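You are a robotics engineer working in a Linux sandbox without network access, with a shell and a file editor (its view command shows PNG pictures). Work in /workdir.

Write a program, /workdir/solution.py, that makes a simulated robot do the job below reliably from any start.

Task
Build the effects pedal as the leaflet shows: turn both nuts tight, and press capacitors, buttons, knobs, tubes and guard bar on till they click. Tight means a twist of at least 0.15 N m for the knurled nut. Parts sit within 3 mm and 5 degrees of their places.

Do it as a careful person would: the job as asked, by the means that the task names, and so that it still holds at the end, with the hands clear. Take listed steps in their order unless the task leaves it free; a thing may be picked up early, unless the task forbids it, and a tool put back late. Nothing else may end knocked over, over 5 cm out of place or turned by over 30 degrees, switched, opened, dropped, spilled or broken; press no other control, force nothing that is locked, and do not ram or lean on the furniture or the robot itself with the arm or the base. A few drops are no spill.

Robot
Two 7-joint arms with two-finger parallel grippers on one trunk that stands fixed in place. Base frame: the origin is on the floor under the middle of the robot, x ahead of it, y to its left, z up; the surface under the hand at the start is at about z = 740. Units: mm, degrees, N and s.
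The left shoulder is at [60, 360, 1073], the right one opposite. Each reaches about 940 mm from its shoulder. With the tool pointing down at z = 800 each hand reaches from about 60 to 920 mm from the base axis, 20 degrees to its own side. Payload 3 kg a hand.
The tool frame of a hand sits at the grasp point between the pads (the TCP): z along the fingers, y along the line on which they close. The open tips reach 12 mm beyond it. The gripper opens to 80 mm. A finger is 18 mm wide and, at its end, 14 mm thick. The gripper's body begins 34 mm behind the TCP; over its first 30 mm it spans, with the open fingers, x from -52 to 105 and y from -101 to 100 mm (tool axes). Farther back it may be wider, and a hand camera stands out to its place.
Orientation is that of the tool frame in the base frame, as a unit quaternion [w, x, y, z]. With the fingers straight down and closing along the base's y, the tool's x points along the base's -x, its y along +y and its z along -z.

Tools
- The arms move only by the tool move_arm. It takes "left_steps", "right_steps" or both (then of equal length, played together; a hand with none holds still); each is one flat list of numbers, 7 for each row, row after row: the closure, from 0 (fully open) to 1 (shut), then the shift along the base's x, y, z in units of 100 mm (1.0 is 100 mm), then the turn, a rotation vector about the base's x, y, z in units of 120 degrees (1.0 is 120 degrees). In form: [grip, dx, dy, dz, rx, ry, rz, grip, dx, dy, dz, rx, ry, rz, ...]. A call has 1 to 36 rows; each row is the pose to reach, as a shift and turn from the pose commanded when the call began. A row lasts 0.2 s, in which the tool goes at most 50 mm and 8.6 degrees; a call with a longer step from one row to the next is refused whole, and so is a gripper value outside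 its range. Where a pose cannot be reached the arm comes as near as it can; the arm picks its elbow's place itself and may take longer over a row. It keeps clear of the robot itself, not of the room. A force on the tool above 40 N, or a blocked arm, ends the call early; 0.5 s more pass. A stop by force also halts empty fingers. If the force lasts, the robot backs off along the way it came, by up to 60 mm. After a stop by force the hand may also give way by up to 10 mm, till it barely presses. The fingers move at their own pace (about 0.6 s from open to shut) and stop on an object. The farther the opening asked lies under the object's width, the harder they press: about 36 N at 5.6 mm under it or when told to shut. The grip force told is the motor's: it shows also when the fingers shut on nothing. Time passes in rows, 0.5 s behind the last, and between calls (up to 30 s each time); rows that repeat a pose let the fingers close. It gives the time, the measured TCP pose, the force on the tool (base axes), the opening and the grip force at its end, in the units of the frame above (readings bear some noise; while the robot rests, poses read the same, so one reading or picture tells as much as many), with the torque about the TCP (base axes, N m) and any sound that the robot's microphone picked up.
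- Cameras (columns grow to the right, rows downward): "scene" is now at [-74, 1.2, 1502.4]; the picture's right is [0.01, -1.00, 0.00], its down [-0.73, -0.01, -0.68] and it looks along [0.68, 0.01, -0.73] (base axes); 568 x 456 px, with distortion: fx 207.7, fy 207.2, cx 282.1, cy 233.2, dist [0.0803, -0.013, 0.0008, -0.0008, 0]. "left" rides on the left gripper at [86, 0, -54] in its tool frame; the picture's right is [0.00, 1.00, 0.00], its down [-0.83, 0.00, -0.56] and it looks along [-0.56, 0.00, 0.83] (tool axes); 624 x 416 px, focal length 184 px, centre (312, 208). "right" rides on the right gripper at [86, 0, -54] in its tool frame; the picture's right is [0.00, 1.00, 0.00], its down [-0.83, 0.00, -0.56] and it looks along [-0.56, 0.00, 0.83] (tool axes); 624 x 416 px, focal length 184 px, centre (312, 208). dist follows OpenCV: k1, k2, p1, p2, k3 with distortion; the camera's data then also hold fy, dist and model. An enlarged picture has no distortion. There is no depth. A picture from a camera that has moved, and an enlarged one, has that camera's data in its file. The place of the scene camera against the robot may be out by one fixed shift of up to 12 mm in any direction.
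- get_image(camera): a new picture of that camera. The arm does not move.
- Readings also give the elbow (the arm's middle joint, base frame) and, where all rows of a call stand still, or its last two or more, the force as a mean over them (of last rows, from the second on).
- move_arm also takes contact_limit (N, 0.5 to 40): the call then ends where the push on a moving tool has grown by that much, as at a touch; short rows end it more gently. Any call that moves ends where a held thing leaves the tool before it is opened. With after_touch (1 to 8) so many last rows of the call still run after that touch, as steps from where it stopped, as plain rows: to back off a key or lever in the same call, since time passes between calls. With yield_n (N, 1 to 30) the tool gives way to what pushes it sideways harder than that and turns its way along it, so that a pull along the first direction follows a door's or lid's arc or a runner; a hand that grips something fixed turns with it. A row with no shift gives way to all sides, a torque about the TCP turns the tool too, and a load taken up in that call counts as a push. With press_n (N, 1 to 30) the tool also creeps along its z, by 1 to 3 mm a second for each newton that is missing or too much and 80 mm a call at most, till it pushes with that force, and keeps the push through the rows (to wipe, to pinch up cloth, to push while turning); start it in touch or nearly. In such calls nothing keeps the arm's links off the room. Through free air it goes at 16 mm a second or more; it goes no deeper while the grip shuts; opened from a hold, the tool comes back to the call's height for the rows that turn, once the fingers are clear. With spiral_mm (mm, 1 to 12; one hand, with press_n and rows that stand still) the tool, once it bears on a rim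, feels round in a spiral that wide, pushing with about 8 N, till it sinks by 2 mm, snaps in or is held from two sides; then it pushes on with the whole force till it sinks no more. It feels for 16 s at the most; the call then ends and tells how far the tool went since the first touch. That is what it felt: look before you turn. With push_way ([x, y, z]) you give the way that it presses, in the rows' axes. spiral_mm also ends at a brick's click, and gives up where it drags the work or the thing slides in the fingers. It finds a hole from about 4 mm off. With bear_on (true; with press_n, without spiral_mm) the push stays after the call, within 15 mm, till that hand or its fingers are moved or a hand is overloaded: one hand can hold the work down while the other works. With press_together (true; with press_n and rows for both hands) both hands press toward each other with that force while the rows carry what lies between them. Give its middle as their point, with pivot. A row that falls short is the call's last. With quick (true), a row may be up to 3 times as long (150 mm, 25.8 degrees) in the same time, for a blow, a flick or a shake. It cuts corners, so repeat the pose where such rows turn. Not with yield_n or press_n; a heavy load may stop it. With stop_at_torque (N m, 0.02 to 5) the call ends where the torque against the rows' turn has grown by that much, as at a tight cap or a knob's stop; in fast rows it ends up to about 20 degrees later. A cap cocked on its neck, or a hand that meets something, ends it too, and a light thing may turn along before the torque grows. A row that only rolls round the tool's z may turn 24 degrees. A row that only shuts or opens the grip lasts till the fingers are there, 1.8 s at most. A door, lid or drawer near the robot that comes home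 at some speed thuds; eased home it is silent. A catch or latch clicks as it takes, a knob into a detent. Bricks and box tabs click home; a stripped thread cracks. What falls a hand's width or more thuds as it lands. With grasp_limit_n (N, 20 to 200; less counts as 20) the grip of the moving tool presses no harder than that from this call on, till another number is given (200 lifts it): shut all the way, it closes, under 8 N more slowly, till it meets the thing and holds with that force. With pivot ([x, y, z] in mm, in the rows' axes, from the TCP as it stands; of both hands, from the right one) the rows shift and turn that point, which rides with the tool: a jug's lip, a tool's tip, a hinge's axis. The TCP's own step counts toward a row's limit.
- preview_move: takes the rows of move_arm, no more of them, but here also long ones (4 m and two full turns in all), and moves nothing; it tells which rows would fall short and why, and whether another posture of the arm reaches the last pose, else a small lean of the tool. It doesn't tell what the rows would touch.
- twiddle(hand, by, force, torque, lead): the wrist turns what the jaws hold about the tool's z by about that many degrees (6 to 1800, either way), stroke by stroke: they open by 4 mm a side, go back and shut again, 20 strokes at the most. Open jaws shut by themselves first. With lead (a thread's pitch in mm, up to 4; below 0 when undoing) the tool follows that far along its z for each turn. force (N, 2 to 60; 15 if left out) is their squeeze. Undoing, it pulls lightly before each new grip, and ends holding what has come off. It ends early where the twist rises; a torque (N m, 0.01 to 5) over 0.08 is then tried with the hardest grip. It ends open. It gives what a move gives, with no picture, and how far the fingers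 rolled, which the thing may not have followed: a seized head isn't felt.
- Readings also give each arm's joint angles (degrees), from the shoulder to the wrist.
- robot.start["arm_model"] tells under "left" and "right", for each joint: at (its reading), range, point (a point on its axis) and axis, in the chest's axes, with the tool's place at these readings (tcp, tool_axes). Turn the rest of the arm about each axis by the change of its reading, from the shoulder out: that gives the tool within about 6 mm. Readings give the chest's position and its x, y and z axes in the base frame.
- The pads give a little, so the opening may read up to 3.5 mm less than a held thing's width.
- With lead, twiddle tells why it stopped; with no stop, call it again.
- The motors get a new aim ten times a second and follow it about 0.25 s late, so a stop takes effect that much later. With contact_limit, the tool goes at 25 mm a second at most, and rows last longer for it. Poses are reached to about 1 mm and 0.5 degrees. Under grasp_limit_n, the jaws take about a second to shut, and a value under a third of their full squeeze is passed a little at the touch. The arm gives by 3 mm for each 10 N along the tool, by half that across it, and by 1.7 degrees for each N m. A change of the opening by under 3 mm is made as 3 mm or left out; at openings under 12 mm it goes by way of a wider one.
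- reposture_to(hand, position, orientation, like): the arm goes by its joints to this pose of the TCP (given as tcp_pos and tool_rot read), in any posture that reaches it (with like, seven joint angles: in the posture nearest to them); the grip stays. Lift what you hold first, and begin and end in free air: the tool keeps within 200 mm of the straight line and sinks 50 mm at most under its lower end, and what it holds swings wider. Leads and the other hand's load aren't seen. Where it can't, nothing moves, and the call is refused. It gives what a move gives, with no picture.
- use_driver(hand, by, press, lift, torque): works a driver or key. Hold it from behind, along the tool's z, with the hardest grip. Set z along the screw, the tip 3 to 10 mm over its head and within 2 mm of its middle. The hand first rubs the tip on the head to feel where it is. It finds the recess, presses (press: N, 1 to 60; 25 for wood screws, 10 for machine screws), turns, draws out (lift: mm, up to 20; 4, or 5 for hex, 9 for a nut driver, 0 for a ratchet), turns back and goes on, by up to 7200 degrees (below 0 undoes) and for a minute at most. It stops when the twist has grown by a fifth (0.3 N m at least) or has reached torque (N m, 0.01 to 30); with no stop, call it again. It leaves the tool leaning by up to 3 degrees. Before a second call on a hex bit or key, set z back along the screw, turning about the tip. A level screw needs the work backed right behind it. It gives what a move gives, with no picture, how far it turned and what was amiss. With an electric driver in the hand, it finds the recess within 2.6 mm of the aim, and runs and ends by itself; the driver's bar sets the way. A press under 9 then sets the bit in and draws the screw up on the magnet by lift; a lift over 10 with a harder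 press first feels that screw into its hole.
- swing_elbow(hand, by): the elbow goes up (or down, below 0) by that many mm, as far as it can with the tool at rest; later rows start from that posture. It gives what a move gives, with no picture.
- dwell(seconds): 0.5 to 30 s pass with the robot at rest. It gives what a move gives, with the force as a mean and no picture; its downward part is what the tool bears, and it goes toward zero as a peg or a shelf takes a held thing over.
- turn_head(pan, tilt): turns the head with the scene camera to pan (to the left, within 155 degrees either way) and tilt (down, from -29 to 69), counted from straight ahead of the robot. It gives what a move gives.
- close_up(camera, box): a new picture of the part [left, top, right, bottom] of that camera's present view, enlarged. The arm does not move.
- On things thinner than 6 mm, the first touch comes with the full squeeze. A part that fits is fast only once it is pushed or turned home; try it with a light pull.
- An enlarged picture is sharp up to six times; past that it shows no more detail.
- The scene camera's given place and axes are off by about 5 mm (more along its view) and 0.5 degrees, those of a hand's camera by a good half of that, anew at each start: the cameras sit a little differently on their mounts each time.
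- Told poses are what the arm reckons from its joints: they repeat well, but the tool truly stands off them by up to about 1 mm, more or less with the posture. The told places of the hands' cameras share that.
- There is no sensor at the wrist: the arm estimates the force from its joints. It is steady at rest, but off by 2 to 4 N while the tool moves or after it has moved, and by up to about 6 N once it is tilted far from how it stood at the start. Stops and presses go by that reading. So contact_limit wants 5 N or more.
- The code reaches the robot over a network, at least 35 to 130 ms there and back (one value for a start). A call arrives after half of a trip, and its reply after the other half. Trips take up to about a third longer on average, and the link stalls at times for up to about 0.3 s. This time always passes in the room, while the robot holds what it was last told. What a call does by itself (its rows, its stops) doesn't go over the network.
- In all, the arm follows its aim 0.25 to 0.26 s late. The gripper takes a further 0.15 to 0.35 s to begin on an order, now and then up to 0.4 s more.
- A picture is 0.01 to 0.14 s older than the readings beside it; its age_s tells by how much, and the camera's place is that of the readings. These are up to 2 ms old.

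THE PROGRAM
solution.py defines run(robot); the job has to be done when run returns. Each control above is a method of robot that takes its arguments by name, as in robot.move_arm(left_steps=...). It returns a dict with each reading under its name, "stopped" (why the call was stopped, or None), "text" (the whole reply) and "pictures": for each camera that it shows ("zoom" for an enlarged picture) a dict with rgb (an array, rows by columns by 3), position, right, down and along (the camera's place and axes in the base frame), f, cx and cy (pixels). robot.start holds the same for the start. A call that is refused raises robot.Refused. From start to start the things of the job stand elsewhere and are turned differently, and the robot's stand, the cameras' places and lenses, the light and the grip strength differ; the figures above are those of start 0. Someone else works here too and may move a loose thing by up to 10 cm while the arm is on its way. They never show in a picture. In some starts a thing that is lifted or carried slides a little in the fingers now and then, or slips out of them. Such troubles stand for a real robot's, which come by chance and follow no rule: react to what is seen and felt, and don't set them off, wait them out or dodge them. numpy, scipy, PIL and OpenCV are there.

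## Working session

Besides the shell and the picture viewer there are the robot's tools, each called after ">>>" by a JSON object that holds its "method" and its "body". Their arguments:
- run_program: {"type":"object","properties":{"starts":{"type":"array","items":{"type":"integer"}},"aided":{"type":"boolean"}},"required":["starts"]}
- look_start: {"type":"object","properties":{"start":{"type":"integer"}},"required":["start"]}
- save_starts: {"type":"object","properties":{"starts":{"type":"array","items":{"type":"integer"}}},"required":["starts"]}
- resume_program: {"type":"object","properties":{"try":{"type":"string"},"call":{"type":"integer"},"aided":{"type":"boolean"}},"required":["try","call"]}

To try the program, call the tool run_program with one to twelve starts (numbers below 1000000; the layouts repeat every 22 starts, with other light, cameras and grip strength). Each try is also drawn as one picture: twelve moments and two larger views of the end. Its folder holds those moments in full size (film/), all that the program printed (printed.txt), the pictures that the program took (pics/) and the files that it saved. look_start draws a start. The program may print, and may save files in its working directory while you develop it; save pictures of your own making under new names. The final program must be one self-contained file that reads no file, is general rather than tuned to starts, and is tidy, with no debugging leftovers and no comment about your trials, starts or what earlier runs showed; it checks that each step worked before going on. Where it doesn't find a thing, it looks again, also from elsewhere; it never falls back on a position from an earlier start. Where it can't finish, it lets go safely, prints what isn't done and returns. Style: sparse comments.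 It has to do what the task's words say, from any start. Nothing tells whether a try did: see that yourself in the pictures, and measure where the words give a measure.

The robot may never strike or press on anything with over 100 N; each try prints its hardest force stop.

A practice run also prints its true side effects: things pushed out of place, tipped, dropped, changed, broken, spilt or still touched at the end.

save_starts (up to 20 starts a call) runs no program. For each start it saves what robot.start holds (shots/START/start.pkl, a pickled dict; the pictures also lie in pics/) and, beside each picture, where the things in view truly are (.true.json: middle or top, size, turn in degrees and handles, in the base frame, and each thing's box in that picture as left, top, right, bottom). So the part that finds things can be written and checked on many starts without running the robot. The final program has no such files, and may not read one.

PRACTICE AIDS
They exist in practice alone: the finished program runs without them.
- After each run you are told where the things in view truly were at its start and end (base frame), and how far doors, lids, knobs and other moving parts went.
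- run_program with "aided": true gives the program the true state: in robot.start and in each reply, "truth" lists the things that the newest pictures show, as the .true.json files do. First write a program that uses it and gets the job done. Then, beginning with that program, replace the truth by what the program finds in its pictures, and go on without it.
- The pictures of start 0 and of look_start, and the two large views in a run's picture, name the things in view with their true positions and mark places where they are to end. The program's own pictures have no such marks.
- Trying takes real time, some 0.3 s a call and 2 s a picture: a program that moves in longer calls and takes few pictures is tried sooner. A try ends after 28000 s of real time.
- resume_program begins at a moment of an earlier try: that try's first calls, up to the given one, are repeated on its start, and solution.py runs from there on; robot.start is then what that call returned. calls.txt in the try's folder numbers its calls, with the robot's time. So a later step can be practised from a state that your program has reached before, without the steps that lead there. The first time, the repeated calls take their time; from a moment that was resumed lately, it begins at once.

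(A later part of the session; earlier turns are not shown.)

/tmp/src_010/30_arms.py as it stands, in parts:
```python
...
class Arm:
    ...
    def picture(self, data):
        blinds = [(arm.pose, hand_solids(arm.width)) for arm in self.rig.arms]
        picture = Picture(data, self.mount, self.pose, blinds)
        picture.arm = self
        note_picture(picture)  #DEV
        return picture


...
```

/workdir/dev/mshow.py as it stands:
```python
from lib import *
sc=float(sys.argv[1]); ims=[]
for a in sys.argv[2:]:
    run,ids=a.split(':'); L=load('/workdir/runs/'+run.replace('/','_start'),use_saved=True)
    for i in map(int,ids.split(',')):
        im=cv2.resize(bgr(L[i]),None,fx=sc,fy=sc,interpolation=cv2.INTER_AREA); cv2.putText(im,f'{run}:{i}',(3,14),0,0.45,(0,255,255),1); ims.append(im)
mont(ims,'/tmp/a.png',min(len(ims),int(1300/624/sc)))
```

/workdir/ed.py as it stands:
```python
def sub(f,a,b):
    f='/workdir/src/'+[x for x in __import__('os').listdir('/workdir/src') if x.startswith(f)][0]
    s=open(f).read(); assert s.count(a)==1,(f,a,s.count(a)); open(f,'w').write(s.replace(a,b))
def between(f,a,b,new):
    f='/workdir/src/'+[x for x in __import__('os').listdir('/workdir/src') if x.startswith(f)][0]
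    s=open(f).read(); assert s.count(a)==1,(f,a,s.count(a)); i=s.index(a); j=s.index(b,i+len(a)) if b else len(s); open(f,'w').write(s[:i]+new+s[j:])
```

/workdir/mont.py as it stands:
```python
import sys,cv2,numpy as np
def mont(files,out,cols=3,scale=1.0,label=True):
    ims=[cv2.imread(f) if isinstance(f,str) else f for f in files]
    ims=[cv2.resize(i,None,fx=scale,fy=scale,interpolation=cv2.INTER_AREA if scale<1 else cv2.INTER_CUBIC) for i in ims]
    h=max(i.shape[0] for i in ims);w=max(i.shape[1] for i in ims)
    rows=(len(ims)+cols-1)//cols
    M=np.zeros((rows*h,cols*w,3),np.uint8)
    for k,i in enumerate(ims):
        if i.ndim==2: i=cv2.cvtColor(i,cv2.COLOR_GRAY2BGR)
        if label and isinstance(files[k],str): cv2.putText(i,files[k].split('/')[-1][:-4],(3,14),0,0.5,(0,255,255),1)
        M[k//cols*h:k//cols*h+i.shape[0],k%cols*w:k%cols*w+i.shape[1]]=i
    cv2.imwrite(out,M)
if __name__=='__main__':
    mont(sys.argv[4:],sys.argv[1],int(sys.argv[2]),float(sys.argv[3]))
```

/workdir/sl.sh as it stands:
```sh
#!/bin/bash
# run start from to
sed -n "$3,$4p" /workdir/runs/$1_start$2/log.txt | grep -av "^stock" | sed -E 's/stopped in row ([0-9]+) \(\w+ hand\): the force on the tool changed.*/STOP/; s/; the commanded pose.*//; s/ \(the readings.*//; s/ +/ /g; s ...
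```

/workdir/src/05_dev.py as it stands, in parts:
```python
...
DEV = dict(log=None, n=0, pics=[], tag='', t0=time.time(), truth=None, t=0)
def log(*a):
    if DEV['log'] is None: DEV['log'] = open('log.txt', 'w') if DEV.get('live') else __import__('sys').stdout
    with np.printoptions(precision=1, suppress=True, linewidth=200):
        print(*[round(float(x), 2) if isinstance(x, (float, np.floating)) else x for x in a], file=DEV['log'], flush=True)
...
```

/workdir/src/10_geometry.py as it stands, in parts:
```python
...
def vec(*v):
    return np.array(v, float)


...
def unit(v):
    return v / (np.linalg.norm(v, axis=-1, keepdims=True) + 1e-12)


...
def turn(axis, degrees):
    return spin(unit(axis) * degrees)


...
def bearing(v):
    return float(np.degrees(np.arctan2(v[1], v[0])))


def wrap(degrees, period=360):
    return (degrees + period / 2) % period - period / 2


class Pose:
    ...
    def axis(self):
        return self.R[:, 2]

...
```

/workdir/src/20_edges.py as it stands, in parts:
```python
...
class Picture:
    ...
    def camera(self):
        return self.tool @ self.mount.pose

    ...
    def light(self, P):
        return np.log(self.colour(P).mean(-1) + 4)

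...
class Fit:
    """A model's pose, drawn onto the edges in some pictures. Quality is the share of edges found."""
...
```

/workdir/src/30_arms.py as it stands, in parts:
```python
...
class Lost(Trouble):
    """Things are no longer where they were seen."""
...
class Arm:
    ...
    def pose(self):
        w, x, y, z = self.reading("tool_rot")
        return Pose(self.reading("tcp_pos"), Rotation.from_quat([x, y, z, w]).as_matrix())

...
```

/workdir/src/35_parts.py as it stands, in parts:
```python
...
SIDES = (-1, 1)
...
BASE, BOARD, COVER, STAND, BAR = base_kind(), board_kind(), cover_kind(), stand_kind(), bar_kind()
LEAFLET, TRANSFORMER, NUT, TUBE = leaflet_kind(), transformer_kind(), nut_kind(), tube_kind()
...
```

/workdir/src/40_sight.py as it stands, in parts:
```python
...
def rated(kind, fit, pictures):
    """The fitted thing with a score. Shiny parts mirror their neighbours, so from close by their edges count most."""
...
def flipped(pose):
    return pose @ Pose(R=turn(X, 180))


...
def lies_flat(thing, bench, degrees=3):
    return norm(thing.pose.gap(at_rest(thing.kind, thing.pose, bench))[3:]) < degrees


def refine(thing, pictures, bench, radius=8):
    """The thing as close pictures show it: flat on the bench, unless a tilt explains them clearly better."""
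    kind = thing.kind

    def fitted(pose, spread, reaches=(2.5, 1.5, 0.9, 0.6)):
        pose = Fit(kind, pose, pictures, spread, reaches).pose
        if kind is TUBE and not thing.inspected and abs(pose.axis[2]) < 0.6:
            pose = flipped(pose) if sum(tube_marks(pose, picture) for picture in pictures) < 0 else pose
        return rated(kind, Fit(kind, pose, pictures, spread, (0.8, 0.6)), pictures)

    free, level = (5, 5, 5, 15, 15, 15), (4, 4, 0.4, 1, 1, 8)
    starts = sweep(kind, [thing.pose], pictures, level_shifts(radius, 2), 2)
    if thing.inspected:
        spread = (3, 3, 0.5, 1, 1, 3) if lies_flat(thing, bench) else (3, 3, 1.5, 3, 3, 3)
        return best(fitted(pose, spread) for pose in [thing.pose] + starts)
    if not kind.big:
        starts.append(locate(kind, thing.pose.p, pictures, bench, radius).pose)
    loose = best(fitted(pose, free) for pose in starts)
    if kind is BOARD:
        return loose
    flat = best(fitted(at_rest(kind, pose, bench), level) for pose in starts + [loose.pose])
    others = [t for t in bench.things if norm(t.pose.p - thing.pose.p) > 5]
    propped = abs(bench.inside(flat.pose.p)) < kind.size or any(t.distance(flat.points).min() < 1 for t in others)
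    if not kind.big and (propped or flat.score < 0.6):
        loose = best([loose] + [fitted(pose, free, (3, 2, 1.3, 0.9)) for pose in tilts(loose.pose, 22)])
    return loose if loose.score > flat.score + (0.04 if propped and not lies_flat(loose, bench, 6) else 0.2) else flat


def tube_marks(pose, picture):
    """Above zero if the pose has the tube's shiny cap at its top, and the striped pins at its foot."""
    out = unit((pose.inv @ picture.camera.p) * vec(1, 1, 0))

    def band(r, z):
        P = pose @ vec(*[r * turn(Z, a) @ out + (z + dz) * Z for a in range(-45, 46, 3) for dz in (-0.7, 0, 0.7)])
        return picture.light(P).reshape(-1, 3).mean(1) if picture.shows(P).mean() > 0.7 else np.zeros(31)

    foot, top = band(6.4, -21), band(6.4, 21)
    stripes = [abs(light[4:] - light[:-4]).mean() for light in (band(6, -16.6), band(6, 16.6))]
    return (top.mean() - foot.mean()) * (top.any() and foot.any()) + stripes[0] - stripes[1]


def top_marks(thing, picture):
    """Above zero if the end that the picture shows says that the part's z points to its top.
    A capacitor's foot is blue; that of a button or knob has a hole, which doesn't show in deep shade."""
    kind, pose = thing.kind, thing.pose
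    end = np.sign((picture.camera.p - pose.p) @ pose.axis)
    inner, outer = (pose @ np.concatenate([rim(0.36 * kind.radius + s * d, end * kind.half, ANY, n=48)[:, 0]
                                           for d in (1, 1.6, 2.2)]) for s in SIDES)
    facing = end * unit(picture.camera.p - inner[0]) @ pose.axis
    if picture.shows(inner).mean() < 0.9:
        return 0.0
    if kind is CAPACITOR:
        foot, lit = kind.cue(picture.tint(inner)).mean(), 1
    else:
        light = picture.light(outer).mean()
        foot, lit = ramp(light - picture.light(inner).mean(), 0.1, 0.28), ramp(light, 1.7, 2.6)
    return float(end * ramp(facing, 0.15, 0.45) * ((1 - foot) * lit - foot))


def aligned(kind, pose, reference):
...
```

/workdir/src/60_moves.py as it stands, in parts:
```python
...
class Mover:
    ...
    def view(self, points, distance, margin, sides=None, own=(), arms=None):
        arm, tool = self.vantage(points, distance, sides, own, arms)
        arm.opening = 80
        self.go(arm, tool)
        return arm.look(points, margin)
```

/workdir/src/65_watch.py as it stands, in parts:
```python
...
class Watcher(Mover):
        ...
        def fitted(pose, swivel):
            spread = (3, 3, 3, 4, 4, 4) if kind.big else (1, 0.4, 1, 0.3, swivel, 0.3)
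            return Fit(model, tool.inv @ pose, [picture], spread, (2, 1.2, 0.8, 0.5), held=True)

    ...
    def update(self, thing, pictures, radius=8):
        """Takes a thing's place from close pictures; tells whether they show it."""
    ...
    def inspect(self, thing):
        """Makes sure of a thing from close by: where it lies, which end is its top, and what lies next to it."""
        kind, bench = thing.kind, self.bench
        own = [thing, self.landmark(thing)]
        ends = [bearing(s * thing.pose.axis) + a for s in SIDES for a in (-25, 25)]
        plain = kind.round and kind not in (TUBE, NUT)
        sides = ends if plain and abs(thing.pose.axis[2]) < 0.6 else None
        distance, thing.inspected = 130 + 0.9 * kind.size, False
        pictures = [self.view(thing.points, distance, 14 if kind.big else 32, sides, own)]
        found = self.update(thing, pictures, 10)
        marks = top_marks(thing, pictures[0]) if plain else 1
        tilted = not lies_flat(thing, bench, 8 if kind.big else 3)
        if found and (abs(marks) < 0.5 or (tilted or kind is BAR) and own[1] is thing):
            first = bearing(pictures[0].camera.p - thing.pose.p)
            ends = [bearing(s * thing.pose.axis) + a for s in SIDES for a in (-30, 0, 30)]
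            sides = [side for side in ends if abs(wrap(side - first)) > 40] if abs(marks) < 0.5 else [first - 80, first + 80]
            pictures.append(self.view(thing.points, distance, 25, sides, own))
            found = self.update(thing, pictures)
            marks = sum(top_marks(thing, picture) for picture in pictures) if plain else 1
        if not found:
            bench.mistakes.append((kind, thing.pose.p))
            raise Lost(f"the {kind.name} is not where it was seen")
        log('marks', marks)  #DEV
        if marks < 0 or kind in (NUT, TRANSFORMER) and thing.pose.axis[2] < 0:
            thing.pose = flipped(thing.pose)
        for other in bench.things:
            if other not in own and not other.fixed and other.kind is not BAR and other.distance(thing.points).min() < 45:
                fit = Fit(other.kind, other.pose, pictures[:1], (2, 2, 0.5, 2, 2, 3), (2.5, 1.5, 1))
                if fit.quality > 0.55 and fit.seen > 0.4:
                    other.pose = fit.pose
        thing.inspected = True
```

```bash
cd /workdir && ./sl.sh 021 32 936 1090 200; cd dev && python mshow.py 0.6 021/32:142,143,144,145,157,158,159,160,161,162,163
```

```text
PLAN guard bar [ 775.7 -156.3 755.4] ('right',8.8,24) t 1533.8
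 .768 move r [717.9,-147.7,806.6] F [0.4,2.0,0.8] w 24.1 j [-4,46,23,95,-10,37,110] 
see guard bar [142] 0.64 [ 774.9 -155.5 755.3] [-0.8 0.8 -0.1 1.1 0.4 0. ] tilt 90.05 TRUE d [ 0.1 8.5 -1.3] tilt 92 yaw 179.0
 .770 move r [716.7,-146.5,807.8] F [0.9,1.9,0.9] w 24.1 j [-4,46,23,95,-8,37,109] 
 .771 move r [716.8,-146.7,780.9] F [1.1,0.5,0.7] w 24.1 j [-1,49,19,94,-5,35,106] 
 .772 move r [716.6,-146.8,778.6] F [0.2,1.2,1.0] w 24.1 j [-1,49,19,94,-5,35,106] 
 .773 move r [716.4,-146.5,776.1] F [0.2,0.6,0.8] w 24.1 j [-1,49,19,94,-5,35,106] 
 .774 move r [717.5,-146.7,765.4] F [0.6,1.2,0.9] w 24.1 j [-1,51,19,93,-5,34,106] {cl}
pick guard bar right short -0.01 [-0.5 -0. 0. -0.5 -0. 0. ]
 .775 move r [717.5,-146.8,765.5] F [0.8,1.3,0.9] w 6.8 j [-1,51,19,93,-5,34,106] 
 .776 move r [716.9,-146.8,774.6] F [-0.1,1.1,-0.3] w 6.8 j [-1,49,19,94,-5,34,106] 
 .777 move r [717.4,-146.7,807.7] F [0.6,1.6,0.1] w 6.8 j [-1,45,20,95,-4,37,106] 
 .778 move r [656.5,-96.9,871.2] F [0.4,1.3,-1.4] w 6.8 j [-33,52,58,108,-36,38,-27] 
 .779 move r [648.1,-89.2,879.9] F [0.3,2.3,-1.0] w 6.8 j [-36,55,63,109,-40,39,-47] 
load 143 guard bar 0.29 0.77 [-1.8 0.5 1.5 0.3 1. -0.2] TRUE d [ 3.5 1.6 -18.8] tilt 58 yaw -10.0
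 .781 move l [590.0,14.0,941.6] F [2.4,0.1,0.4] w 22.0 j [-8,24,38,119,52,32,-18] 
 .782 move l [590.3,-26.7,913.2] F [2.3,-1.7,1.4] w 22.0 j [-3,30,37,115,51,26,-17] 
handover 144 0.25 0.9 [ 0.2 0.2 0.3 -0.9 0.2 0.2] TRUE d [ 2.8 3.7 -19.7] tilt 58 yaw -10.0
 .784 move l [590.5,-37.7,904.4] F [1.8,-1.8,0.4] w 22.0 j [-1,32,37,114,51,25,-17] 
 .785 move l [589.8,-40.7,903.3] F [1.3,-1.3,1.2] w 22.0 j [-1,33,37,113,51,25,-16] 
 .786 move l [590.2,-42.0,901.6] F [1.4,-0.5,1.0] w 22.0 j [-1,33,37,113,50,25,-17] 
 .787 move l [590.6,-54.1,893.5] F [1.2,0.3,2.2] w 22.0 j [0,35,37,112,50,23,-16] {cl} STOP
 .788 move l [590.5,-56.4,891.2] F [1.3,3.7,4.5] w 22.0 j [1,35,36,111,50,23,-15] 
 .789 move l [590.0,-55.4,889.6] F [-1.6,7.0,2.8] w 0.0 j [1,35,36,111,50,23,-15] 
 .790 move l [590.0,-57.5,890.0] F [0.9,2.5,2.8] w 22.0 j [1,35,36,111,50,23,-15] 
 .791 move l [590.0,-1.6,930.8] F [3.4,-0.5,0.0] w 22.0 j [-6,26,37,117,52,30,-17] 
TROUBLE the fingers shut at 0 mm on the guard bar
 .792 move l [549.0,559.9,969.6] F [-0.1,0.6,-0.2] w 22.0 j [-28,4,6,129,0,46,-22] 
 .793 move r [727.6,-92.7,807.0] F [-0.1,0.4,1.6] w 6.8 j [-2,61,40,74,-51,67,-41] 
load 145 guard bar 0.25 0.71 [ 0.3 0.3 0.1 -0.7 -0.5 -0.5] TRUE d [ 3.6 -10. -20.7] tilt 98 yaw 3.0
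 .795 move r [727.6,-92.0,781.6] F [0.6,-0.6,1.0] w 6.8 j [-1,64,39,72,-51,66,-41] 
 .796 move r [727.3,-92.7,778.4] F [1.4,0.7,-0.5] w 6.8 j [-1,64,38,73,-52,65,-41] 
 .797 move r [728.4,-92.6,776.5] F [0.4,0.7,-0.6] w 6.8 j [-1,64,38,72,-51,66,-41] 
 .798 move r [727.7,-92.6,768.1] F [-0.8,0.1,0.6] w 6.8 j [-1,65,38,72,-52,65,-41] {cl} STOP
 .799 move r [727.5,-91.5,768.2] F [-0.8,0.0,0.5] w 15.8 j [-1,65,38,72,-52,65,-41] 
 .800 move r [727.3,-91.4,810.1] F [-0.2,0.1,0.4] w 15.8 j [-2,60,39,74,-50,67,-42] 
 .801 move r [723.7,23.8,867.7] F [0.7,0.8,0.5] w 79.6 j [6,62,41,63,-38,67,-14] 
pedal [146] 0.59 0.99 [-1.1 -0.5 -0. -0. 0. 0.4] z -0.1
 .803 move r [549.9,-560.5,969.2] F [0.1,0.3,1.0] w 79.6 j [-66,6,44,129,-6,46,-18] 
 .804 move l [689.8,261.0,1059.9] F [0.1,-0.4,-0.2] w 79.9 j [-7,16,18,98,-5,65,12] 
 .809 move l [549.3,559.6,970.0] F [-1.4,-0.4,-0.4] w 79.9 j [-26,4,4,129,0,46,-21] 
 .810 move r [688.8,-79.4,1059.9] F [-0.4,-1.0,0.4] w 79.6 j [-13,35,50,83,-28,74,39] 
 .815 move r [656.3,-105.6,862.5] F [0.4,1.6,-0.1] w 79.6 j [-22,48,52,101,-46,54,-9] 
see guard bar [155] 1.05 [671. -84. 754.6] [ 1.8 0.2 -0.2 0.3 -0.7 -1.3] tilt 89.7 TRUE d [-1. -8. -0.6] tilt 92 yaw 0.0
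 .817 move r [717.2,-119.6,832.2] F [-0.8,0.4,0.5] w 79.6 j [-22,63,57,86,-57,63,-91] 
see guard bar [155,156] 0.92 [670.2 -84.4 756.2] [-0.8 -0.4 1.5 -0.9 0.5 -0.3] tilt 90.62 TRUE d [-0.2 -7.6 -2.2] tilt 92 yaw 0.0
marks 1
PLAN guard bar [670.2 -84.4 756.2] ('right',2.6,24) t 1633.1
 .819 move r [727.8,-93.5,807.1] F [-1.5,0.0,1.5] w 23.4 j [-13,63,49,80,-52,59,-41] 
see guard bar [157] 0.91 [670.3 -84.1 756.2] [0. 0.3 0.1 0.7 0.1 0.4] tilt 89.95 TRUE d [-0.3 -7.9 -2.2] tilt 92 yaw 0.0
 .821 move r [727.5,-92.2,806.0] F [-1.4,0.4,1.9] w 23.4 j [-13,64,49,80,-53,59,-41] 
 .822 move r [728.0,-92.7,781.7] F [0.3,0.9,0.0] w 23.4 j [-12,66,48,79,-53,57,-42] 
 .823 move r [728.1,-93.0,779.2] F [-0.7,0.5,0.5] w 23.4 j [-12,66,47,79,-53,57,-42] 
 .824 move r [727.9,-92.8,776.7] F [0.4,1.1,-0.1] w 23.4 j [-12,66,47,79,-53,57,-42] 
 .825 move r [728.1,-92.9,764.6] F [-0.7,1.1,1.0] w 23.4 j [-11,68,46,78,-53,57,-42] {cl}
pick guard bar right short 0.29 [-0. 0.1 -0.3 0. -0.5 -0.1]
 .826 move r [728.0,-93.0,764.6] F [-1.0,0.8,1.1] w 6.8 j [-11,68,46,78,-53,57,-42] 
 .827 move r [727.9,-92.7,773.9] F [-1.1,1.7,-1.1] w 6.8 j [-12,66,47,78,-53,57,-42] 
 .828 move r [727.4,-92.8,807.0] F [-1.2,-0.4,-1.1] w 6.8 j [-14,64,49,80,-53,59,-42] 
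 .829 move r [648.1,-88.8,878.4] F [1.5,2.3,-1.4] w 6.8 j [-44,67,68,111,-44,35,-51] 
load 158 guard bar 0.8 0.73 [-0.2 -0.3 0.7 0.5 0.9 0.6] TRUE d [-0.5 -5.4 -5.9] tilt 57 yaw 0.0
 .831 move l [592.4,16.1,939.7] F [1.8,-0.4,0.9] w 22.0 j [-5,24,34,118,55,34,-22] 
 .832 move l [591.2,-25.4,910.5] F [2.1,-1.1,2.0] w 22.0 j [-1,30,35,114,55,28,-22] 
handover 159 0.75 0.89 [-0.9 1.4 -1.3 0.1 -0.4 0.3] TRUE d [ 0.4 -6.9 -4.6] tilt 57 yaw 0.0
 .834 move l [590.4,-36.0,902.9] F [1.6,-1.9,2.1] w 22.0 j [0,32,35,113,55,26,-22] 
 .835 move l [589.6,-38.1,900.3] F [1.2,-1.7,2.4] w 22.0 j [0,32,35,113,55,26,-22] 
 .836 move l [590.1,-39.9,899.3] F [1.5,-1.2,2.2] w 22.0 j [0,32,35,113,55,26,-22] 
 .837 move l [590.5,-57.2,886.3] F [3.1,-2.3,1.2] w 22.0 j [2,36,35,111,55,24,-22] {cl}
 .838 move l [589.1,-57.3,887.7] F [3.5,-1.4,1.4] w 22.0 j [2,35,35,111,55,24,-22] 
 .839 move l [589.3,-57.1,887.6] F [4.2,-0.4,1.5] w 6.8 j [2,35,34,111,55,24,-21] 
 .840 move r [647.8,-89.1,878.5] F [0.8,2.3,-1.4] w 22.0 j [-44,67,68,111,-44,35,-51] 
 .841 move r [648.0,-128.9,935.1] F [-0.6,1.7,0.8] w 22.0 j [-52,63,75,114,-39,41,-53] 
 .842 move r [550.2,-560.2,970.1] F [0.5,0.4,1.5] w 22.0 j [-99,22,79,127,-28,51,-2] 
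 .843 repo r [550.1,-560.0,970.7] F [-0.1,0.7,0.8] w 22.0 j [-35,4,13,129,-1,46,-20] 
 .844 move r [549.9,-560.2,969.8] F [0.0,1.2,0.7] w 22.0 j [-35,4,13,129,-1,46,-21] 
 .845 move l [795.6,29.3,936.9] F [0.5,1.1,-1.1] w 6.8 j [20,52,7,60,-12,58,-60] 
pedal [160] 0.48 0.9 [-0.8 2. 0.3 -0. 0. -0.2] z 0.15
 .847 move l [796.8,90.9,876.2] F [1.8,-0.1,-1.8] w 6.8 j [15,51,7,72,-12,47,-64] 
pedal [160,161] 0.46 1.69 [ 0.5 -0.3 -0.1 0.1 -0. -0.4] z 0.08
member cover 0.48 1.49 [ 0.3 -0.1 0. -0. 0. -0.1]
 .849 move l [796.8,90.3,871.2] F [1.8,-0.7,-1.9] w 6.8 j [15,51,7,72,-12,46,-64] 
 .850 move l [796.1,90.7,867.9] F [1.0,-0.1,-1.6] w 6.8 j [15,51,7,73,-12,45,-63] 
 .851 move l [796.6,89.6,865.9] F [1.2,0.4,-1.6] w 6.8 j [15,52,7,72,-12,46,-64] 
 .852 move l [797.3,90.1,864.2] F [0.8,-0.2,-1.3] w 6.8 j [15,52,7,72,-12,46,-64] {cl} STOP
lower guard bar [ 0.6 -0.2 7.6] False aim [0. 0.]
 .853 move l [797.5,89.9,868.1] F [0.7,0.0,-1.6] w 6.8 j [15,51,7,72,-12,46,-64] 
 .854 move l [795.3,91.1,870.8] F [0.5,0.0,-0.8] w 6.8 j [15,51,7,73,-12,46,-64] 
 .855 move l [796.5,89.5,867.5] F [-0.8,0.3,-0.4] w 6.8 j [15,51,7,73,-13,45,-63] 
 .856 move l [796.2,90.9,866.2] F [0.0,0.4,-1.0] w 6.8 j [15,51,7,72,-12,46,-64] 
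 .857 move l [796.5,90.6,864.3] F [0.6,0.5,0.2] w 6.8 j [15,51,7,73,-12,45,-63] {cl} STOP
lower guard bar [-0.2 0.3 7.7] False aim [-0.6 0.2]
 .858 move l [796.1,90.6,868.1] F [0.4,0.5,-2.1] w 6.8 j [15,51,7,72,-12,46,-64] 
 .859 move l [795.8,90.3,870.4] F [0.5,0.2,-1.7] w 6.8 j [15,51,7,73,-13,46,-64] 
 .860 move l [795.5,90.5,867.9] F [0.9,1.1,-1.8] w 6.8 j [15,51,7,73,-12,45,-63] 
 .861 move l [796.4,89.1,866.1] F [1.7,0.3,-1.8] w 6.8 j [15,52,7,72,-12,46,-63] 
 .862 move l [796.0,89.3,864.3] F [1.9,0.0,-1.0] w 6.8 j [15,52,7,72,-12,46,-63] {cl} STOP
lower guard bar [-0.7 -1. 7.7] False aim [-1. -0.4]
 .863 move l [796.0,89.5,867.9] F [1.3,0.2,-1.9] w 6.8 j [15,51,7,72,-12,46,-63] 
 .864 move l [796.5,91.5,870.5] F [0.3,0.3,-2.1] w 6.8 j [15,51,7,72,-12,46,-63] 
 .865 move l [796.3,92.6,868.4] F [0.5,-0.7,-1.4] w 6.8 j [14,51,7,73,-12,45,-63] 
 .866 move l [796.2,92.3,865.9] F [0.7,-0.1,-1.6] w 6.8 j [15,51,7,73,-13,46,-64] 
 .867 move l [797.3,92.1,864.1] F [0.6,0.4,-0.5] w 6.8 j [15,52,7,72,-13,46,-64] {cl} STOP
lower guard bar [0.6 1.8 7.5] False aim [-0.2 1.8]
 .868 move l [797.1,92.2,867.9] F [-0.5,0.4,-1.9] w 6.8 j [15,51,7,73,-13,46,-64] 
 .869 move l [794.6,90.8,871.0] F [-0.7,0.5,-1.9] w 6.8 j [15,51,7,73,-13,46,-63] 
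 .870 move l [794.2,91.3,867.4] F [-0.4,0.3,-1.3] w 6.8 j [15,51,7,73,-13,45,-63] 
 .871 move l [794.7,91.4,865.3] F [0.2,0.0,-1.3] w 6.8 j [15,51,7,73,-13,45,-63] 
 .872 move l [796.4,91.2,858.6] F [0.9,-0.5,-0.9] w 6.8 j [15,52,7,73,-13,45,-63] {cl} STOP
lower guard bar [-0.3 0.9 2. ] False aim [-2. 1.]
 .873 move l [796.9,91.2,858.5] F [0.3,0.0,3.2] w 6.8 j [15,52,7,73,-13,45,-63] 
pressed [0.3 0. 3.2] [ 0.5 0. -0.1] aim [ 0. 0. -3.] False
 .874 move l [796.9,91.0,858.3] F [1.4,0.3,7.0] w 6.8 j [15,52,7,73,-13,44,-63] 
pressed [1.4 0.3 7. ] [ 0.5 -0.2 -0.3] aim [-0.4 0. -6. ] False
 .875 move l [797.4,91.0,858.2] F [2.1,-0.6,10.6] w 6.8 j [15,52,7,73,-13,44,-63] 
pressed [ 2.1 -0.6 10.6] [ 1. -0.2 -0.4] aim [-0.8 0.2 -9. ] False
 .876 move l [796.9,91.0,858.2] F [2.5,-0.3,13.0] w 6.8 j [15,52,7,73,-13,44,-63] 
pressed [ 2.5 -0.3 13. ] [ 0.5 -0.2 -0.4] aim [ -1.6 0.3 -12. ] False
 .877 move l [797.3,91.0,858.1] F [2.8,0.1,16.8] w 6.8 j [15,52,7,73,-13,43,-63] 
pressed [ 2.8 0.1 16.8] [ 0.9 -0.2 -0.5] aim [ -2. 0.5 -15. ] False
 .878 move l [797.9,91.2,858.0] F [3.7,-0.7,19.9] w 6.8 j [15,52,7,73,-13,43,-63] 
pressed [ 3.7 -0.7 19.9] [ 1.5 0. -0.6] aim [ -2.7 0.6 -18. ] False
 .879 move l [797.0,91.1,857.8] F [4.0,0.3,24.2] w 6.8 j [15,52,7,74,-13,42,-63] 
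pressed [ 4. 0.3 24.2] [ 0.6 -0.1 -0.8] aim [ -3.9 0.6 -21. ] False
 .880 move l [797.4,91.0,856.5] F [4.2,-0.1,25.2] w 7.2 j [15,52,7,74,-13,42,-63] 
pressed [ 4.2 -0.1 25.2] [ 1. -0.2 -2.1] aim [ -4.4 0.7 -24. ] False
 .881 move l [795.6,91.0,851.9] F [3.1,1.2,25.7] w 6.8 j [15,52,7,74,-13,42,-63] 
pressed [ 3.1 1.2 25.7] [-0.8 -0.2 -6.7] aim [ -5.2 0.9 -27. ] False
 .882 move l [795.2,90.9,852.2] F [-0.6,0.2,-0.3] w 7.2 j [15,52,7,73,-13,44,-63] 
RETRY
 .883 move l [795.6,91.2,869.9] F [0.4,-0.2,-1.5] w 6.8 j [15,51,7,73,-13,45,-63] 
 .884 move l [794.6,30.4,936.3] F [-0.8,1.3,-1.0] w 6.8 j [19,51,8,62,-13,57,-60] 
pedal [162] 0.47 0.9 [-0.2 0.2 0. -0.1 -0. 0.4] z 0.11
 .886 move l [796.7,90.7,876.3] F [0.4,0.6,-0.4] w 6.8 j [14,51,8,72,-13,47,-63] 
pedal [162,163] 0.46 1.69 [ 0.2 -0.2 -0.1 0. 0. -0.2] z 0.06
member cover 0.48 1.48 [ 0.5 -0.2 0. 0. 0. -0.2]
 .888 move l [796.8,90.7,871.7] F [0.4,-0.7,-1.0] w 6.8 j [14,51,8,73,-13,46,-63] 
 .889 move l [796.5,90.6,867.5] F [0.4,0.0,-0.9] w 6.8 j [14,51,8,72,-13,46,-63] 
 .890 move l [796.7,90.7,866.3] F [0.2,-0.5,-0.5] w 6.8 j [14,52,8,72,-13,46,-63] 
 .891 move l [797.4,89.3,853.8] F [1.3,-1.4,0.5] w 6.8 j [14,53,8,71,-13,45,-63] {cl}
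lower guard bar [ 0.8 -1.2 -2.7] False aim [0. 0.]
RETRY
 .892 move l [796.7,90.3,871.6] F [0.5,-1.5,-2.3] w 6.8 j [14,51,8,72,-13,47,-64] 
TROUBLE the guard bar does not go into its place
tight route -29.5 5.71
 .893 move l [807.7,21.2,866.8] F [1.6,0.5,-1.2] w 6.8 j [24,75,0,28,-2,73,-11] left hand out of reach,approached as far as the arm can: row 10 (row 10: the arm is stretched; short by 10.0 mm and 7.0 
tight route -29.5 -4.69
 .894 move l [807.1,20.5,867.2] F [1.0,1.2,-1.0] w 6.8 j [24,74,0,28,-2,72,-10] left hand out of reach,approached as far as the arm can: row 1 (row 1: the arm is stretched; short by 3.0 mm and 2.0 deg
TROUBLE the left arm did not get to its place
tight route -29.5 -4.66
 .895 move l [806.6,19.9,867.1] F [1.5,1.4,-0.6] w 6.8 j [24,75,0,27,-1,73,-9] left hand out of reach,approached as far as the arm can: row 1 (row 1: the arm is stretched; short by 4.0 mm and 2.0 degr
tight route -29.5 -4.71
 .896 move l [805.4,18.7,866.7] F [0.3,1.0,-0.4] w 6.8 j [24,75,0,27,-1,73,-8] left hand out of reach,approached as far as the arm can: row 1 (row 1: the arm is stretched; short by 4.0 mm and 2.0 degr
TROUBLE the left arm did not get to its place
```

View /tmp/a.png

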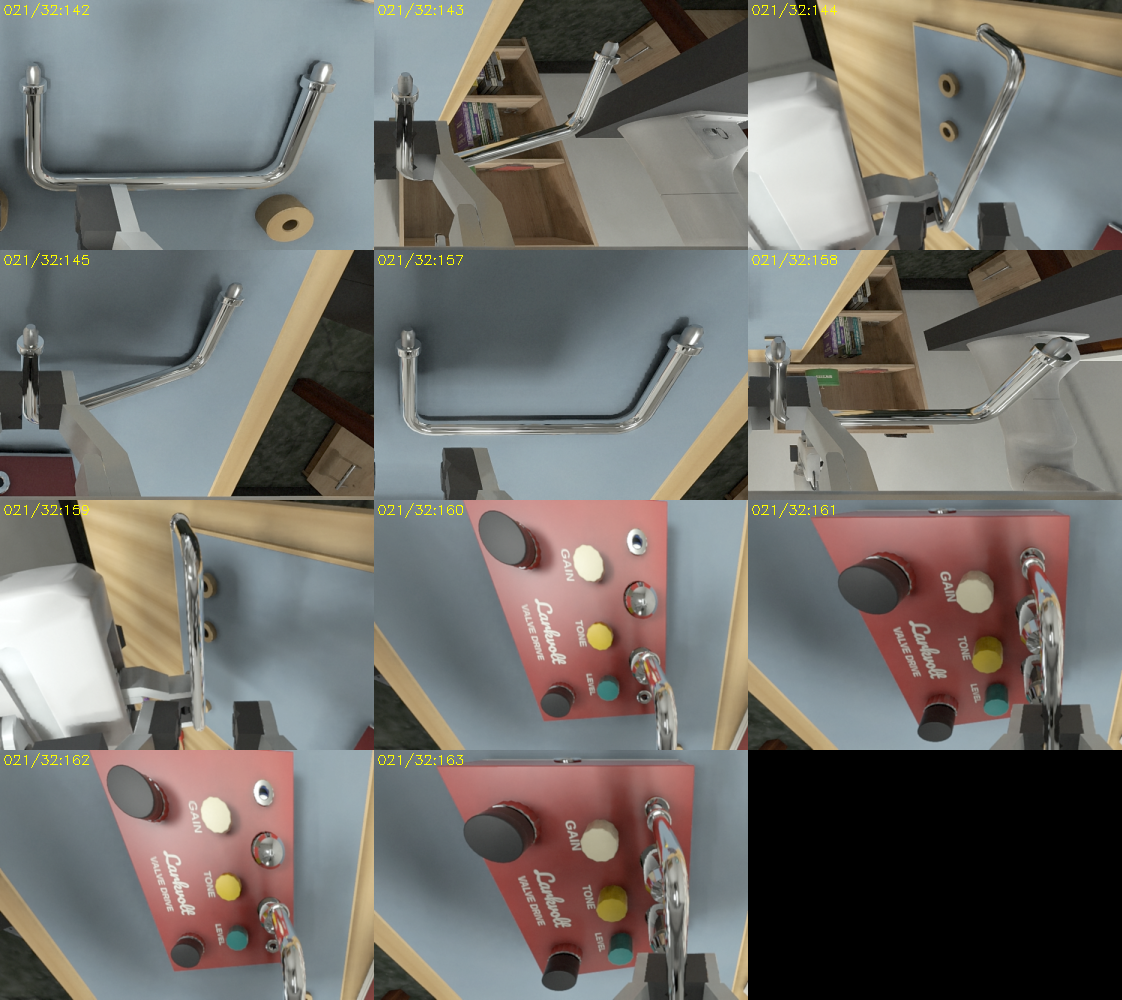

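```bash
cd /workdir && cat dev/tu1.py dev/lib.py dev/x_bar.py; cat tr.py; cp -r src src_bak_021
```

```text
from lib import *
import re
data=[]
for f in sorted(glob.glob('/workdir/runs/01[289]_start*/log.txt')+glob.glob('/workdir/runs/02*_start*/log.txt')):
    txt=open(f,errors='ignore').read().split('\n'); L=None; seen=set()
    for a,b in zip(txt,txt[1:]):
        m=re.match(r'see tube \[([\d, ]+)\] ([\d.]+) \[([^\]]*)\].*TRUE d \[([^\]]*)\] tilt (\d+) yaw ([-\d.]+)',a)
        if not m: continue
        d=np.array(m[4].split(),float); c=np.array(m[3].split(),float)+d; tilt,yaw=float(m[5]),float(m[6])
        if norm(d)>6 or abs(tilt-90)>15: continue
        L=L or load(os.path.dirname(f))
        for i in map(int,m[1].split(',')):
            key=(tuple((c/4).round()),b[:5])
            if i in seen or key in seen: continue
            seen|={i,key}
            p=L[i]; top=np.sin(np.radians(tilt))*heading(yaw-90)+np.cos(np.radians(tilt))*Z
            ps=[]
            for s in (1,-1):
                pose=Pose(c,swing(Z,s*top)); fit=Fit(TUBE,pose,[p],(4,4,0.4,1,1,8),(2.5,1.5,0.9,0.6)); ps.append(fit)
            data.append(dict(run=os.path.dirname(f),i=i,insp=b.startswith('marks'),poses=[(x.pose.p,x.pose.R) for x in ps],q=[x.quality for x in ps],m=[tube_marks(x.pose,p) for x in ps],scale=p.scale(c)))
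pickle.dump(data,open('/tmp/tubes.pkl','wb'))
print(len(data))
for insp in (True,False):
    D=[d for d in data if d['insp']==insp]
    print('inspect' if insp else 'hover',len(D))
    print(' marks right start',np.sort([d['m'][0] for d in D])[:14].round(2)); print(' marks wrong start',np.sort([-d['m'][1] for d in D])[:14].round(2))
    print(' dq',np.sort([d['q'][0]-d['q'][1] for d in D])[:14].round(2),np.median([d['q'][0]-d['q'][1] for d in D]))
import sys,glob,pickle,os,importlib,types
sys.path.insert(0,'/workdir'); sys.path.insert(0,'/workdir/dev')
from mont import mont
for _f in sorted(glob.glob('/workdir/src/*.py')): exec(compile(open(_f).read(),_f,'exec'))
np.set_printoptions(precision=2,suppress=True,linewidth=170)
def bgr(pic,g=0.7): return np.ascontiguousarray((255*(pic.rgb[...,::-1]/255.)**g).astype(np.uint8))
def overlay(pic,model,pose,im=None,col=None,up=1):
    im=bgr(pic) if im is None else im
    t=Trace(pic,model,pose)
    if len(t.P)==0: return im
    t.match(2); m=t.misses(pose)
    for uv,w,e in zip(t.uv,t.weight,m):
        cv2.circle(im,(int(round(uv[0]*4)),int(round(uv[1]*4))),4,col or ((0,255,0) if w>0.5 and abs(e)<1.5 else (255,0,255)),-1,cv2.LINE_AA,2)
    return im
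def crop(im,uv,w,h,z=1):
    M=np.array([[z,0,w/2-z*uv[0]],[0,z,h/2-z*uv[1]]],float); return cv2.warpAffine(im,M,(w,h),flags=cv2.INTER_LINEAR)
def orthop(pic,O,ex,ey,ru,rv,res=0.2,grid=10):
    u=np.arange(ru[0],ru[1],res); v=np.arange(rv[1],rv[0],-res)
    P=np.array(O,float)+u[None,:,None]*np.array(ex,float)+v[:,None,None]*np.array(ey,float)
    im=cv2.remap(bgr(pic),pic.project(P).astype(np.float32),None,cv2.INTER_CUBIC)
    o=im.copy()
    for g in range(int(np.ceil(ru[0]/grid))*grid,int(ru[1])+1,grid):
        x=int(round((g-ru[0])/res)); cv2.line(o,(x,0),(x,im.shape[0]),(0,255,0),1); cv2.putText(im,str(g),(x+2,10),0,0.35,(0,255,255))
    for g in range(int(np.ceil(rv[0]/grid))*grid,int(rv[1])+1,grid):
        y=int(round((rv[1]-g)/res)); cv2.line(o,(0,y),(im.shape[1],y),(0,255,0),1); cv2.putText(im,str(g),(1,y-2),0,0.35,(0,255,255))
    return cv2.addWeighted(im,0.75,o,0.25,0)
def fitdims(dims,items,mounts,reaches=(4,2.5,1.5,1,0.6,0.5),fixed=()):
    """items: list of (pose,[pics]); fits dims, poses, mounts"""
    keys=[k for k in dims if k not in fixed]; dims=dict(dims); poses=[i[1] for i in items]
    nm=len(mounts); d0=dict(dims); base=[m.error for m in mounts]
    x=np.zeros(len(keys)+6*len(items)+6*nm)
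    def un(x):
        d=dict(d0); d.update({k:d0[k]+v for k,v in zip(keys,x)}); o=len(keys)
        return d,[p.nudged(x[o+6*i:o+6*i+6]) for i,p in enumerate(poses)],[b.nudged(x[o+6*len(items)+6*i:][:6]) for i,b in enumerate(base)]
    for reach in reaches:
        d,ps,ms=un(x)
        for m,e in zip(mounts,ms): m.error=e
        tr=[]
        for i,(make,_,pics,_) in enumerate(items):
            for p in pics:
                mod=make(d); t=Trace(p,mod,ps[i])
                if len(t.P)<4: continue
                t.match(max(2,round(reach*p.scale(ps[i].p))))
                eye=ps[i].inv@p.camera.p; E=np.concatenate(mod.edges(eye))[:,0]
                from scipy.spatial import cKDTree
                idx=cKDTree(E).query(t.P)[1]; D=[]
                for k in keys:
                    for h in (1e-3,-1e-3):
                        dd=dict(d); dd[k]+=h; E2=np.concatenate(make(dd).edges(eye))[:,0]
                        if E2.shape==E.shape: D.append((E2-E)[idx]/h); break
                    else: D.append(0*t.P)
                tr.append((i,t,t.P.copy(),np.array(D).reshape(len(keys),len(t.P),3)))
        x0=x.copy()
        def mis(x):
            _,ps,ms=un(x); out=[]
            for i,t,P,D in tr:
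                t.P=P+np.tensordot((x-x0)[:len(keys)],D,1)
                e=ms[mounts.index(t.picture.mount)] if t.picture.mount in mounts else t.picture.mount.error
                out.append(t.misses(ps[i],t.picture.told@e))
            return np.concatenate(out)
        w=np.concatenate([t.weight for _,t,_,_ in tr])
        x=solve(mis,w,[max(1,reaches[0]/2)]*len(keys)+[v for i in items for v in i[3]]+[3,3,3,.3,.3,.3]*nm,x,max(1,reach*1.2))
        r=mis(x); print('reach',reach,'q',np.mean(w/(1+(r/1.5)**4)).round(2),end='; ')
    d,ps,ms=un(x)
    for m,e in zip(mounts,ms): m.error=e
    print(); print({k:round(float(v),2) for k,v in d.items()})
    for p,i in zip(ps,items):
        if i[3][0]>.01: print('pose',p.p,rotvec(p.R))
    for m in mounts: print('mount',m.error.p,rotvec(m.error.R))
    return d,ps
import json
class FakeArm:
    def __init__(s,n): s.name=n
KINDS={k.name:k for k in (BASE,BOARD,COVER,STAND,BAR,LEAFLET,TRANSFORMER,NUT,TUBE,CAPACITOR,BUTTON,CREAM_KNOB,YELLOW_KNOB,TEAL_KNOB)}
def load(run,mounts=None,use_saved=True):
    if not run.startswith('/'): run='/workdir/runs/'+run.replace('/','_start')
    idx=pickle.load(open(run+'/index.pkl','rb')); files=sorted(glob.glob(run+'/pics/*_zoom.png'),key=lambda f:int(os.path.basename(f).split('_')[0]))
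    class L:
        def __len__(s): return min(len(idx),len(files))
        def __getitem__(s,i):
            e=idx[i]; d=json.load(open(files[i][:-4]+'.json')); d['rgb']=cv2.imread(files[i])[...,::-1]; tool=Pose(*e['tool'])
            if 'cam' in e: m=Mount(Pose(*e['cam'])); m.cast=e['cast']
            else: m=Mount(tool.inv@Pose(d['position'],Rotation.from_matrix(np.array([d['right'],d['down'],d['along']]).T).as_matrix())@Pose(*e['mount']))
            p=Picture(d,m,tool,[(Pose(*a),hand_solids(w)) for a,w in e['arms']]); p.tag=e['tag']; p.hand=e['hand']; p.truth=e['truth']; p.id=i; p.e=e
            k=0 if e['hand']=='left' else 1; p.width_mm=e['arms'][k][1]
            p.load=e.get('loads',[0,0])[k]; p.load=p.load and (KINDS[p.load[0]],Pose(*p.load[1:]))
            return p
        def tagged(s,t,hand=None): return [s[i] for i in range(len(s)) if idx[i]['tag'].startswith(t) and hand in(None,idx[i]['hand'])]
    l=L(); l.idx=idx; return l
def bench_of(pic):
    e=pic.e; base=[t for t in e['things'] if t[0]=='base'][0]; b=Bench(vec(*base[1][:2],e['level'])); b.mat=Pose(b.middle+vec(-20,0,0)); b.half=vec(169,348.5); b.bare=b.inside(b.cells)>4
    for n,p,R,f in e['things']: t=Thing(KINDS[n],Pose(p,R)); t.pose=t.pose.shifted(40*Z*(n=='guard bar' and R[2,2]>.9 and not f and p[2]<e['level']+10)); t.fixed=f; b.things.append(t)
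    return b
DATA=[0,1,2,3,8,9,10,13,17,18]
def true_things(s):
    import truth; return truth.things(s%22)
def true_base(s): return np.array([t['centre'] for t in true_things(s) if 'base' in t['name']][0])-[0,0,34]
def work(self):
    self.persist(self.set_up, None, 3)
    for kind in (COVER, BAR):
        if not self.persist(lambda: self.advance(kind), kind, 4):
            raise Stuck(kind.name)
Job.work = work
import sys,glob,re
for d in sorted(glob.glob(f'/workdir/runs/{sys.argv[1]}_start*'),key=lambda d:int(d.split('start')[1])):
    out=[]; n=0; pecks={}; kind=None
    for i,l in enumerate(open(d+'/log.txt',errors='ignore')):
        m=re.match(r'\s*\.(\d+) ',l)
        if m:
            n=int(m[1])
            if 'passed its limit' in l: out.append(f'{i+1}:FORCE')
            if 'thud' in l: out.append(f'{i+1}:thud')
            continue
        if l.startswith('lower'):
            k=l.split()[1][:3]; pecks.setdefault(k,[0]); pecks[k][-1]+=1
        if l.startswith('DONE') and l.split()[1][:3] in pecks: pecks[l.split()[1][:3]].append(0)
        if re.match('TROUBLE|BUG|NOT DONE|RETRY|SLID|tight|PRESS HOME|CLEAR|CARRY|refused',l): out.append(f'{i+1}:'+re.sub(r'\s+',' ',l.strip().replace('TROUBLE the ','!'))[:(22 if l.startswith(('CARRY','CLEAR')) else 52)].split('(')[0])
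    print(d.split('/')[-1],'pecks',' '.join(k+':'+','.join(map(str,v[:-1] or v)) for k,v in pecks.items() if max(v)>1)); print('    ',' | '.join(out))
```

```bash
cd /workdir && cat > /tmp/e.py <<'EOF'
from ed import *
# tube ends
between('40','''    def fitted(pose, spread, reaches=(2.5, 1.5, 0.9, 0.6)):''','''    free, level =''','''    def fitted(pose, spread, reaches=(2.5, 1.5, 0.9, 0.6)):
        return rated(kind, Fit(kind, pose, pictures, spread, (*reaches, 0.8, 0.6)), pictures)

''')
between('40','def tube_marks(pose, picture):','def top_marks(thing, picture):','''def tube_marks(pose, picture):
    """The higher, the better a light cap at the pose's top and a dark band between pins at its foot match the picture."""
    out = unit((pose.inv @ picture.camera.p) * vec(1, 1, 0))
    around = vec(*[turn(Z, a) @ out for a in range(-48, 49, 3)])

    def patch(r, lo, hi):
        return picture.light(pose @ (r * around + np.arange(lo, hi + 0.1, 0.5)[:, None, None] * Z))

    def banding(light):
        return abs(light[3:] - light[:-3]).mean()

    cap, band, pins = patch(7.5, 17, 25), patch(6.4, -22.5, -19.5), [patch(6, -18, -15), patch(6, -26.5, -24)]
    return (cap.mean() - 2.6 * band.mean() + 0.8 * sum(light.mean() for light in pins)
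            + 2 * (banding(patch(6.2, -25, -17)) - banding(cap)))


def right_way_round(thing, pictures):
    """The part's pose with z toward its top, and how clearly the pictures tell the ends apart."""
    poses = thing.pose, flipped(thing.pose)
    if thing.kind is TUBE:
        fits = [Fit(TUBE, pose, pictures, (4, 4, 0.4, 1, 1, 4), (2.5, 1.5, 0.9, 0.6)) for pose in poses]
        scores = [sum(6 * fit.quality + tube_marks(fit.pose, picture) for picture in pictures) for fit in fits]
        poses, marks = (thing.pose, fits[1].pose), (scores[0] - scores[1]) / 4
    elif thing.kind in (NUT, TRANSFORMER):
        marks = np.sign(thing.pose.axis[2])
    else:
        marks = sum(top_marks(thing, picture) for picture in pictures) if thing.kind.round else 1
    return poses[int(marks < 0)], abs(marks)


''')
between('65','''        ends = [bearing(s * thing.pose.axis) + a for s in SIDES for a in (-25, 25)]''','''        for other in bench.things:
            if other not in own''','''        distance, thing.inspected = 130 + 0.9 * kind.size, False

        def telling(angles):
            if kind.round and kind is not NUT and abs(thing.pose.axis[2]) < 0.6:
                return [bearing(s * thing.pose.axis) + 90 * (kind is TUBE) + a for s in SIDES for a in angles]
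            return list(range(0, 360, 20))

        def see(pictures, radius):
            if not self.update(thing, pictures, radius):
                bench.mistakes.append((kind, thing.pose.p))
                raise Lost(f"the {kind.name} is not where it was seen")
            thing.pose, clarity = right_way_round(thing, pictures)
            log('marks', clarity, thing.pose.axis)  #DEV
            return clarity > 0.5

        pictures = [self.view(thing.points, distance, 14 if kind.big else 32, telling((-25, 25)), own)]
        clear = see(pictures, 10)
        tilted = not lies_flat(thing, bench, 8 if kind.big else 3)
        if not clear or (tilted or kind is BAR) and own[1] is thing:
            first = bearing(pictures[0].camera.p - thing.pose.p)
            sides = [first - 80, first + 80] if clear else [a for a in telling((-30, 0, 30)) if abs(wrap(a - first)) > 40]
            pictures.append(self.view(thing.points, distance, 25, sides, own))
            see(pictures, 8)
''')
EOF
PYTHONPATH=/workdir python /tmp/e.py; sed -n '/def inspect/,$p' src/65_watch.py; ls /tmp/tubes.pkl
```

```text
    def inspect(self, thing):
        """Makes sure of a thing from close by: where it lies, which end is its top, and what lies next to it."""
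        kind, bench = thing.kind, self.bench
        own = [thing, self.landmark(thing)]
        distance, thing.inspected = 130 + 0.9 * kind.size, False

        def telling(angles):
            if kind.round and kind is not NUT and abs(thing.pose.axis[2]) < 0.6:
                return [bearing(s * thing.pose.axis) + 90 * (kind is TUBE) + a for s in SIDES for a in angles]
            return list(range(0, 360, 20))

        def see(pictures, radius):
            if not self.update(thing, pictures, radius):
                bench.mistakes.append((kind, thing.pose.p))
                raise Lost(f"the {kind.name} is not where it was seen")
            thing.pose, clarity = right_way_round(thing, pictures)
            log('marks', clarity, thing.pose.axis)  #DEV
            return clarity > 0.5

        pictures = [self.view(thing.points, distance, 14 if kind.big else 32, telling((-25, 25)), own)]
        clear = see(pictures, 10)
        tilted = not lies_flat(thing, bench, 8 if kind.big else 3)
        if not clear or (tilted or kind is BAR) and own[1] is thing:
            first = bearing(pictures[0].camera.p - thing.pose.p)
            sides = [first - 80, first + 80] if clear else [a for a in telling((-30, 0, 30)) if abs(wrap(a - first)) > 40]
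            pictures.append(self.view(thing.points, distance, 25, sides, own))
            see(pictures, 8)
        for other in bench.things:
            if other not in own and not other.fixed and other.kind is not BAR and other.distance(thing.points).min() < 45:
                fit = Fit(other.kind, other.pose, pictures[:1], (2, 2, 0.5, 2, 2, 3), (2.5, 1.5, 1))
                if fit.quality > 0.55 and fit.seen > 0.4:
                    other.pose = fit.pose
        thing.inspected = True
/tmp/tubes.pkl
```

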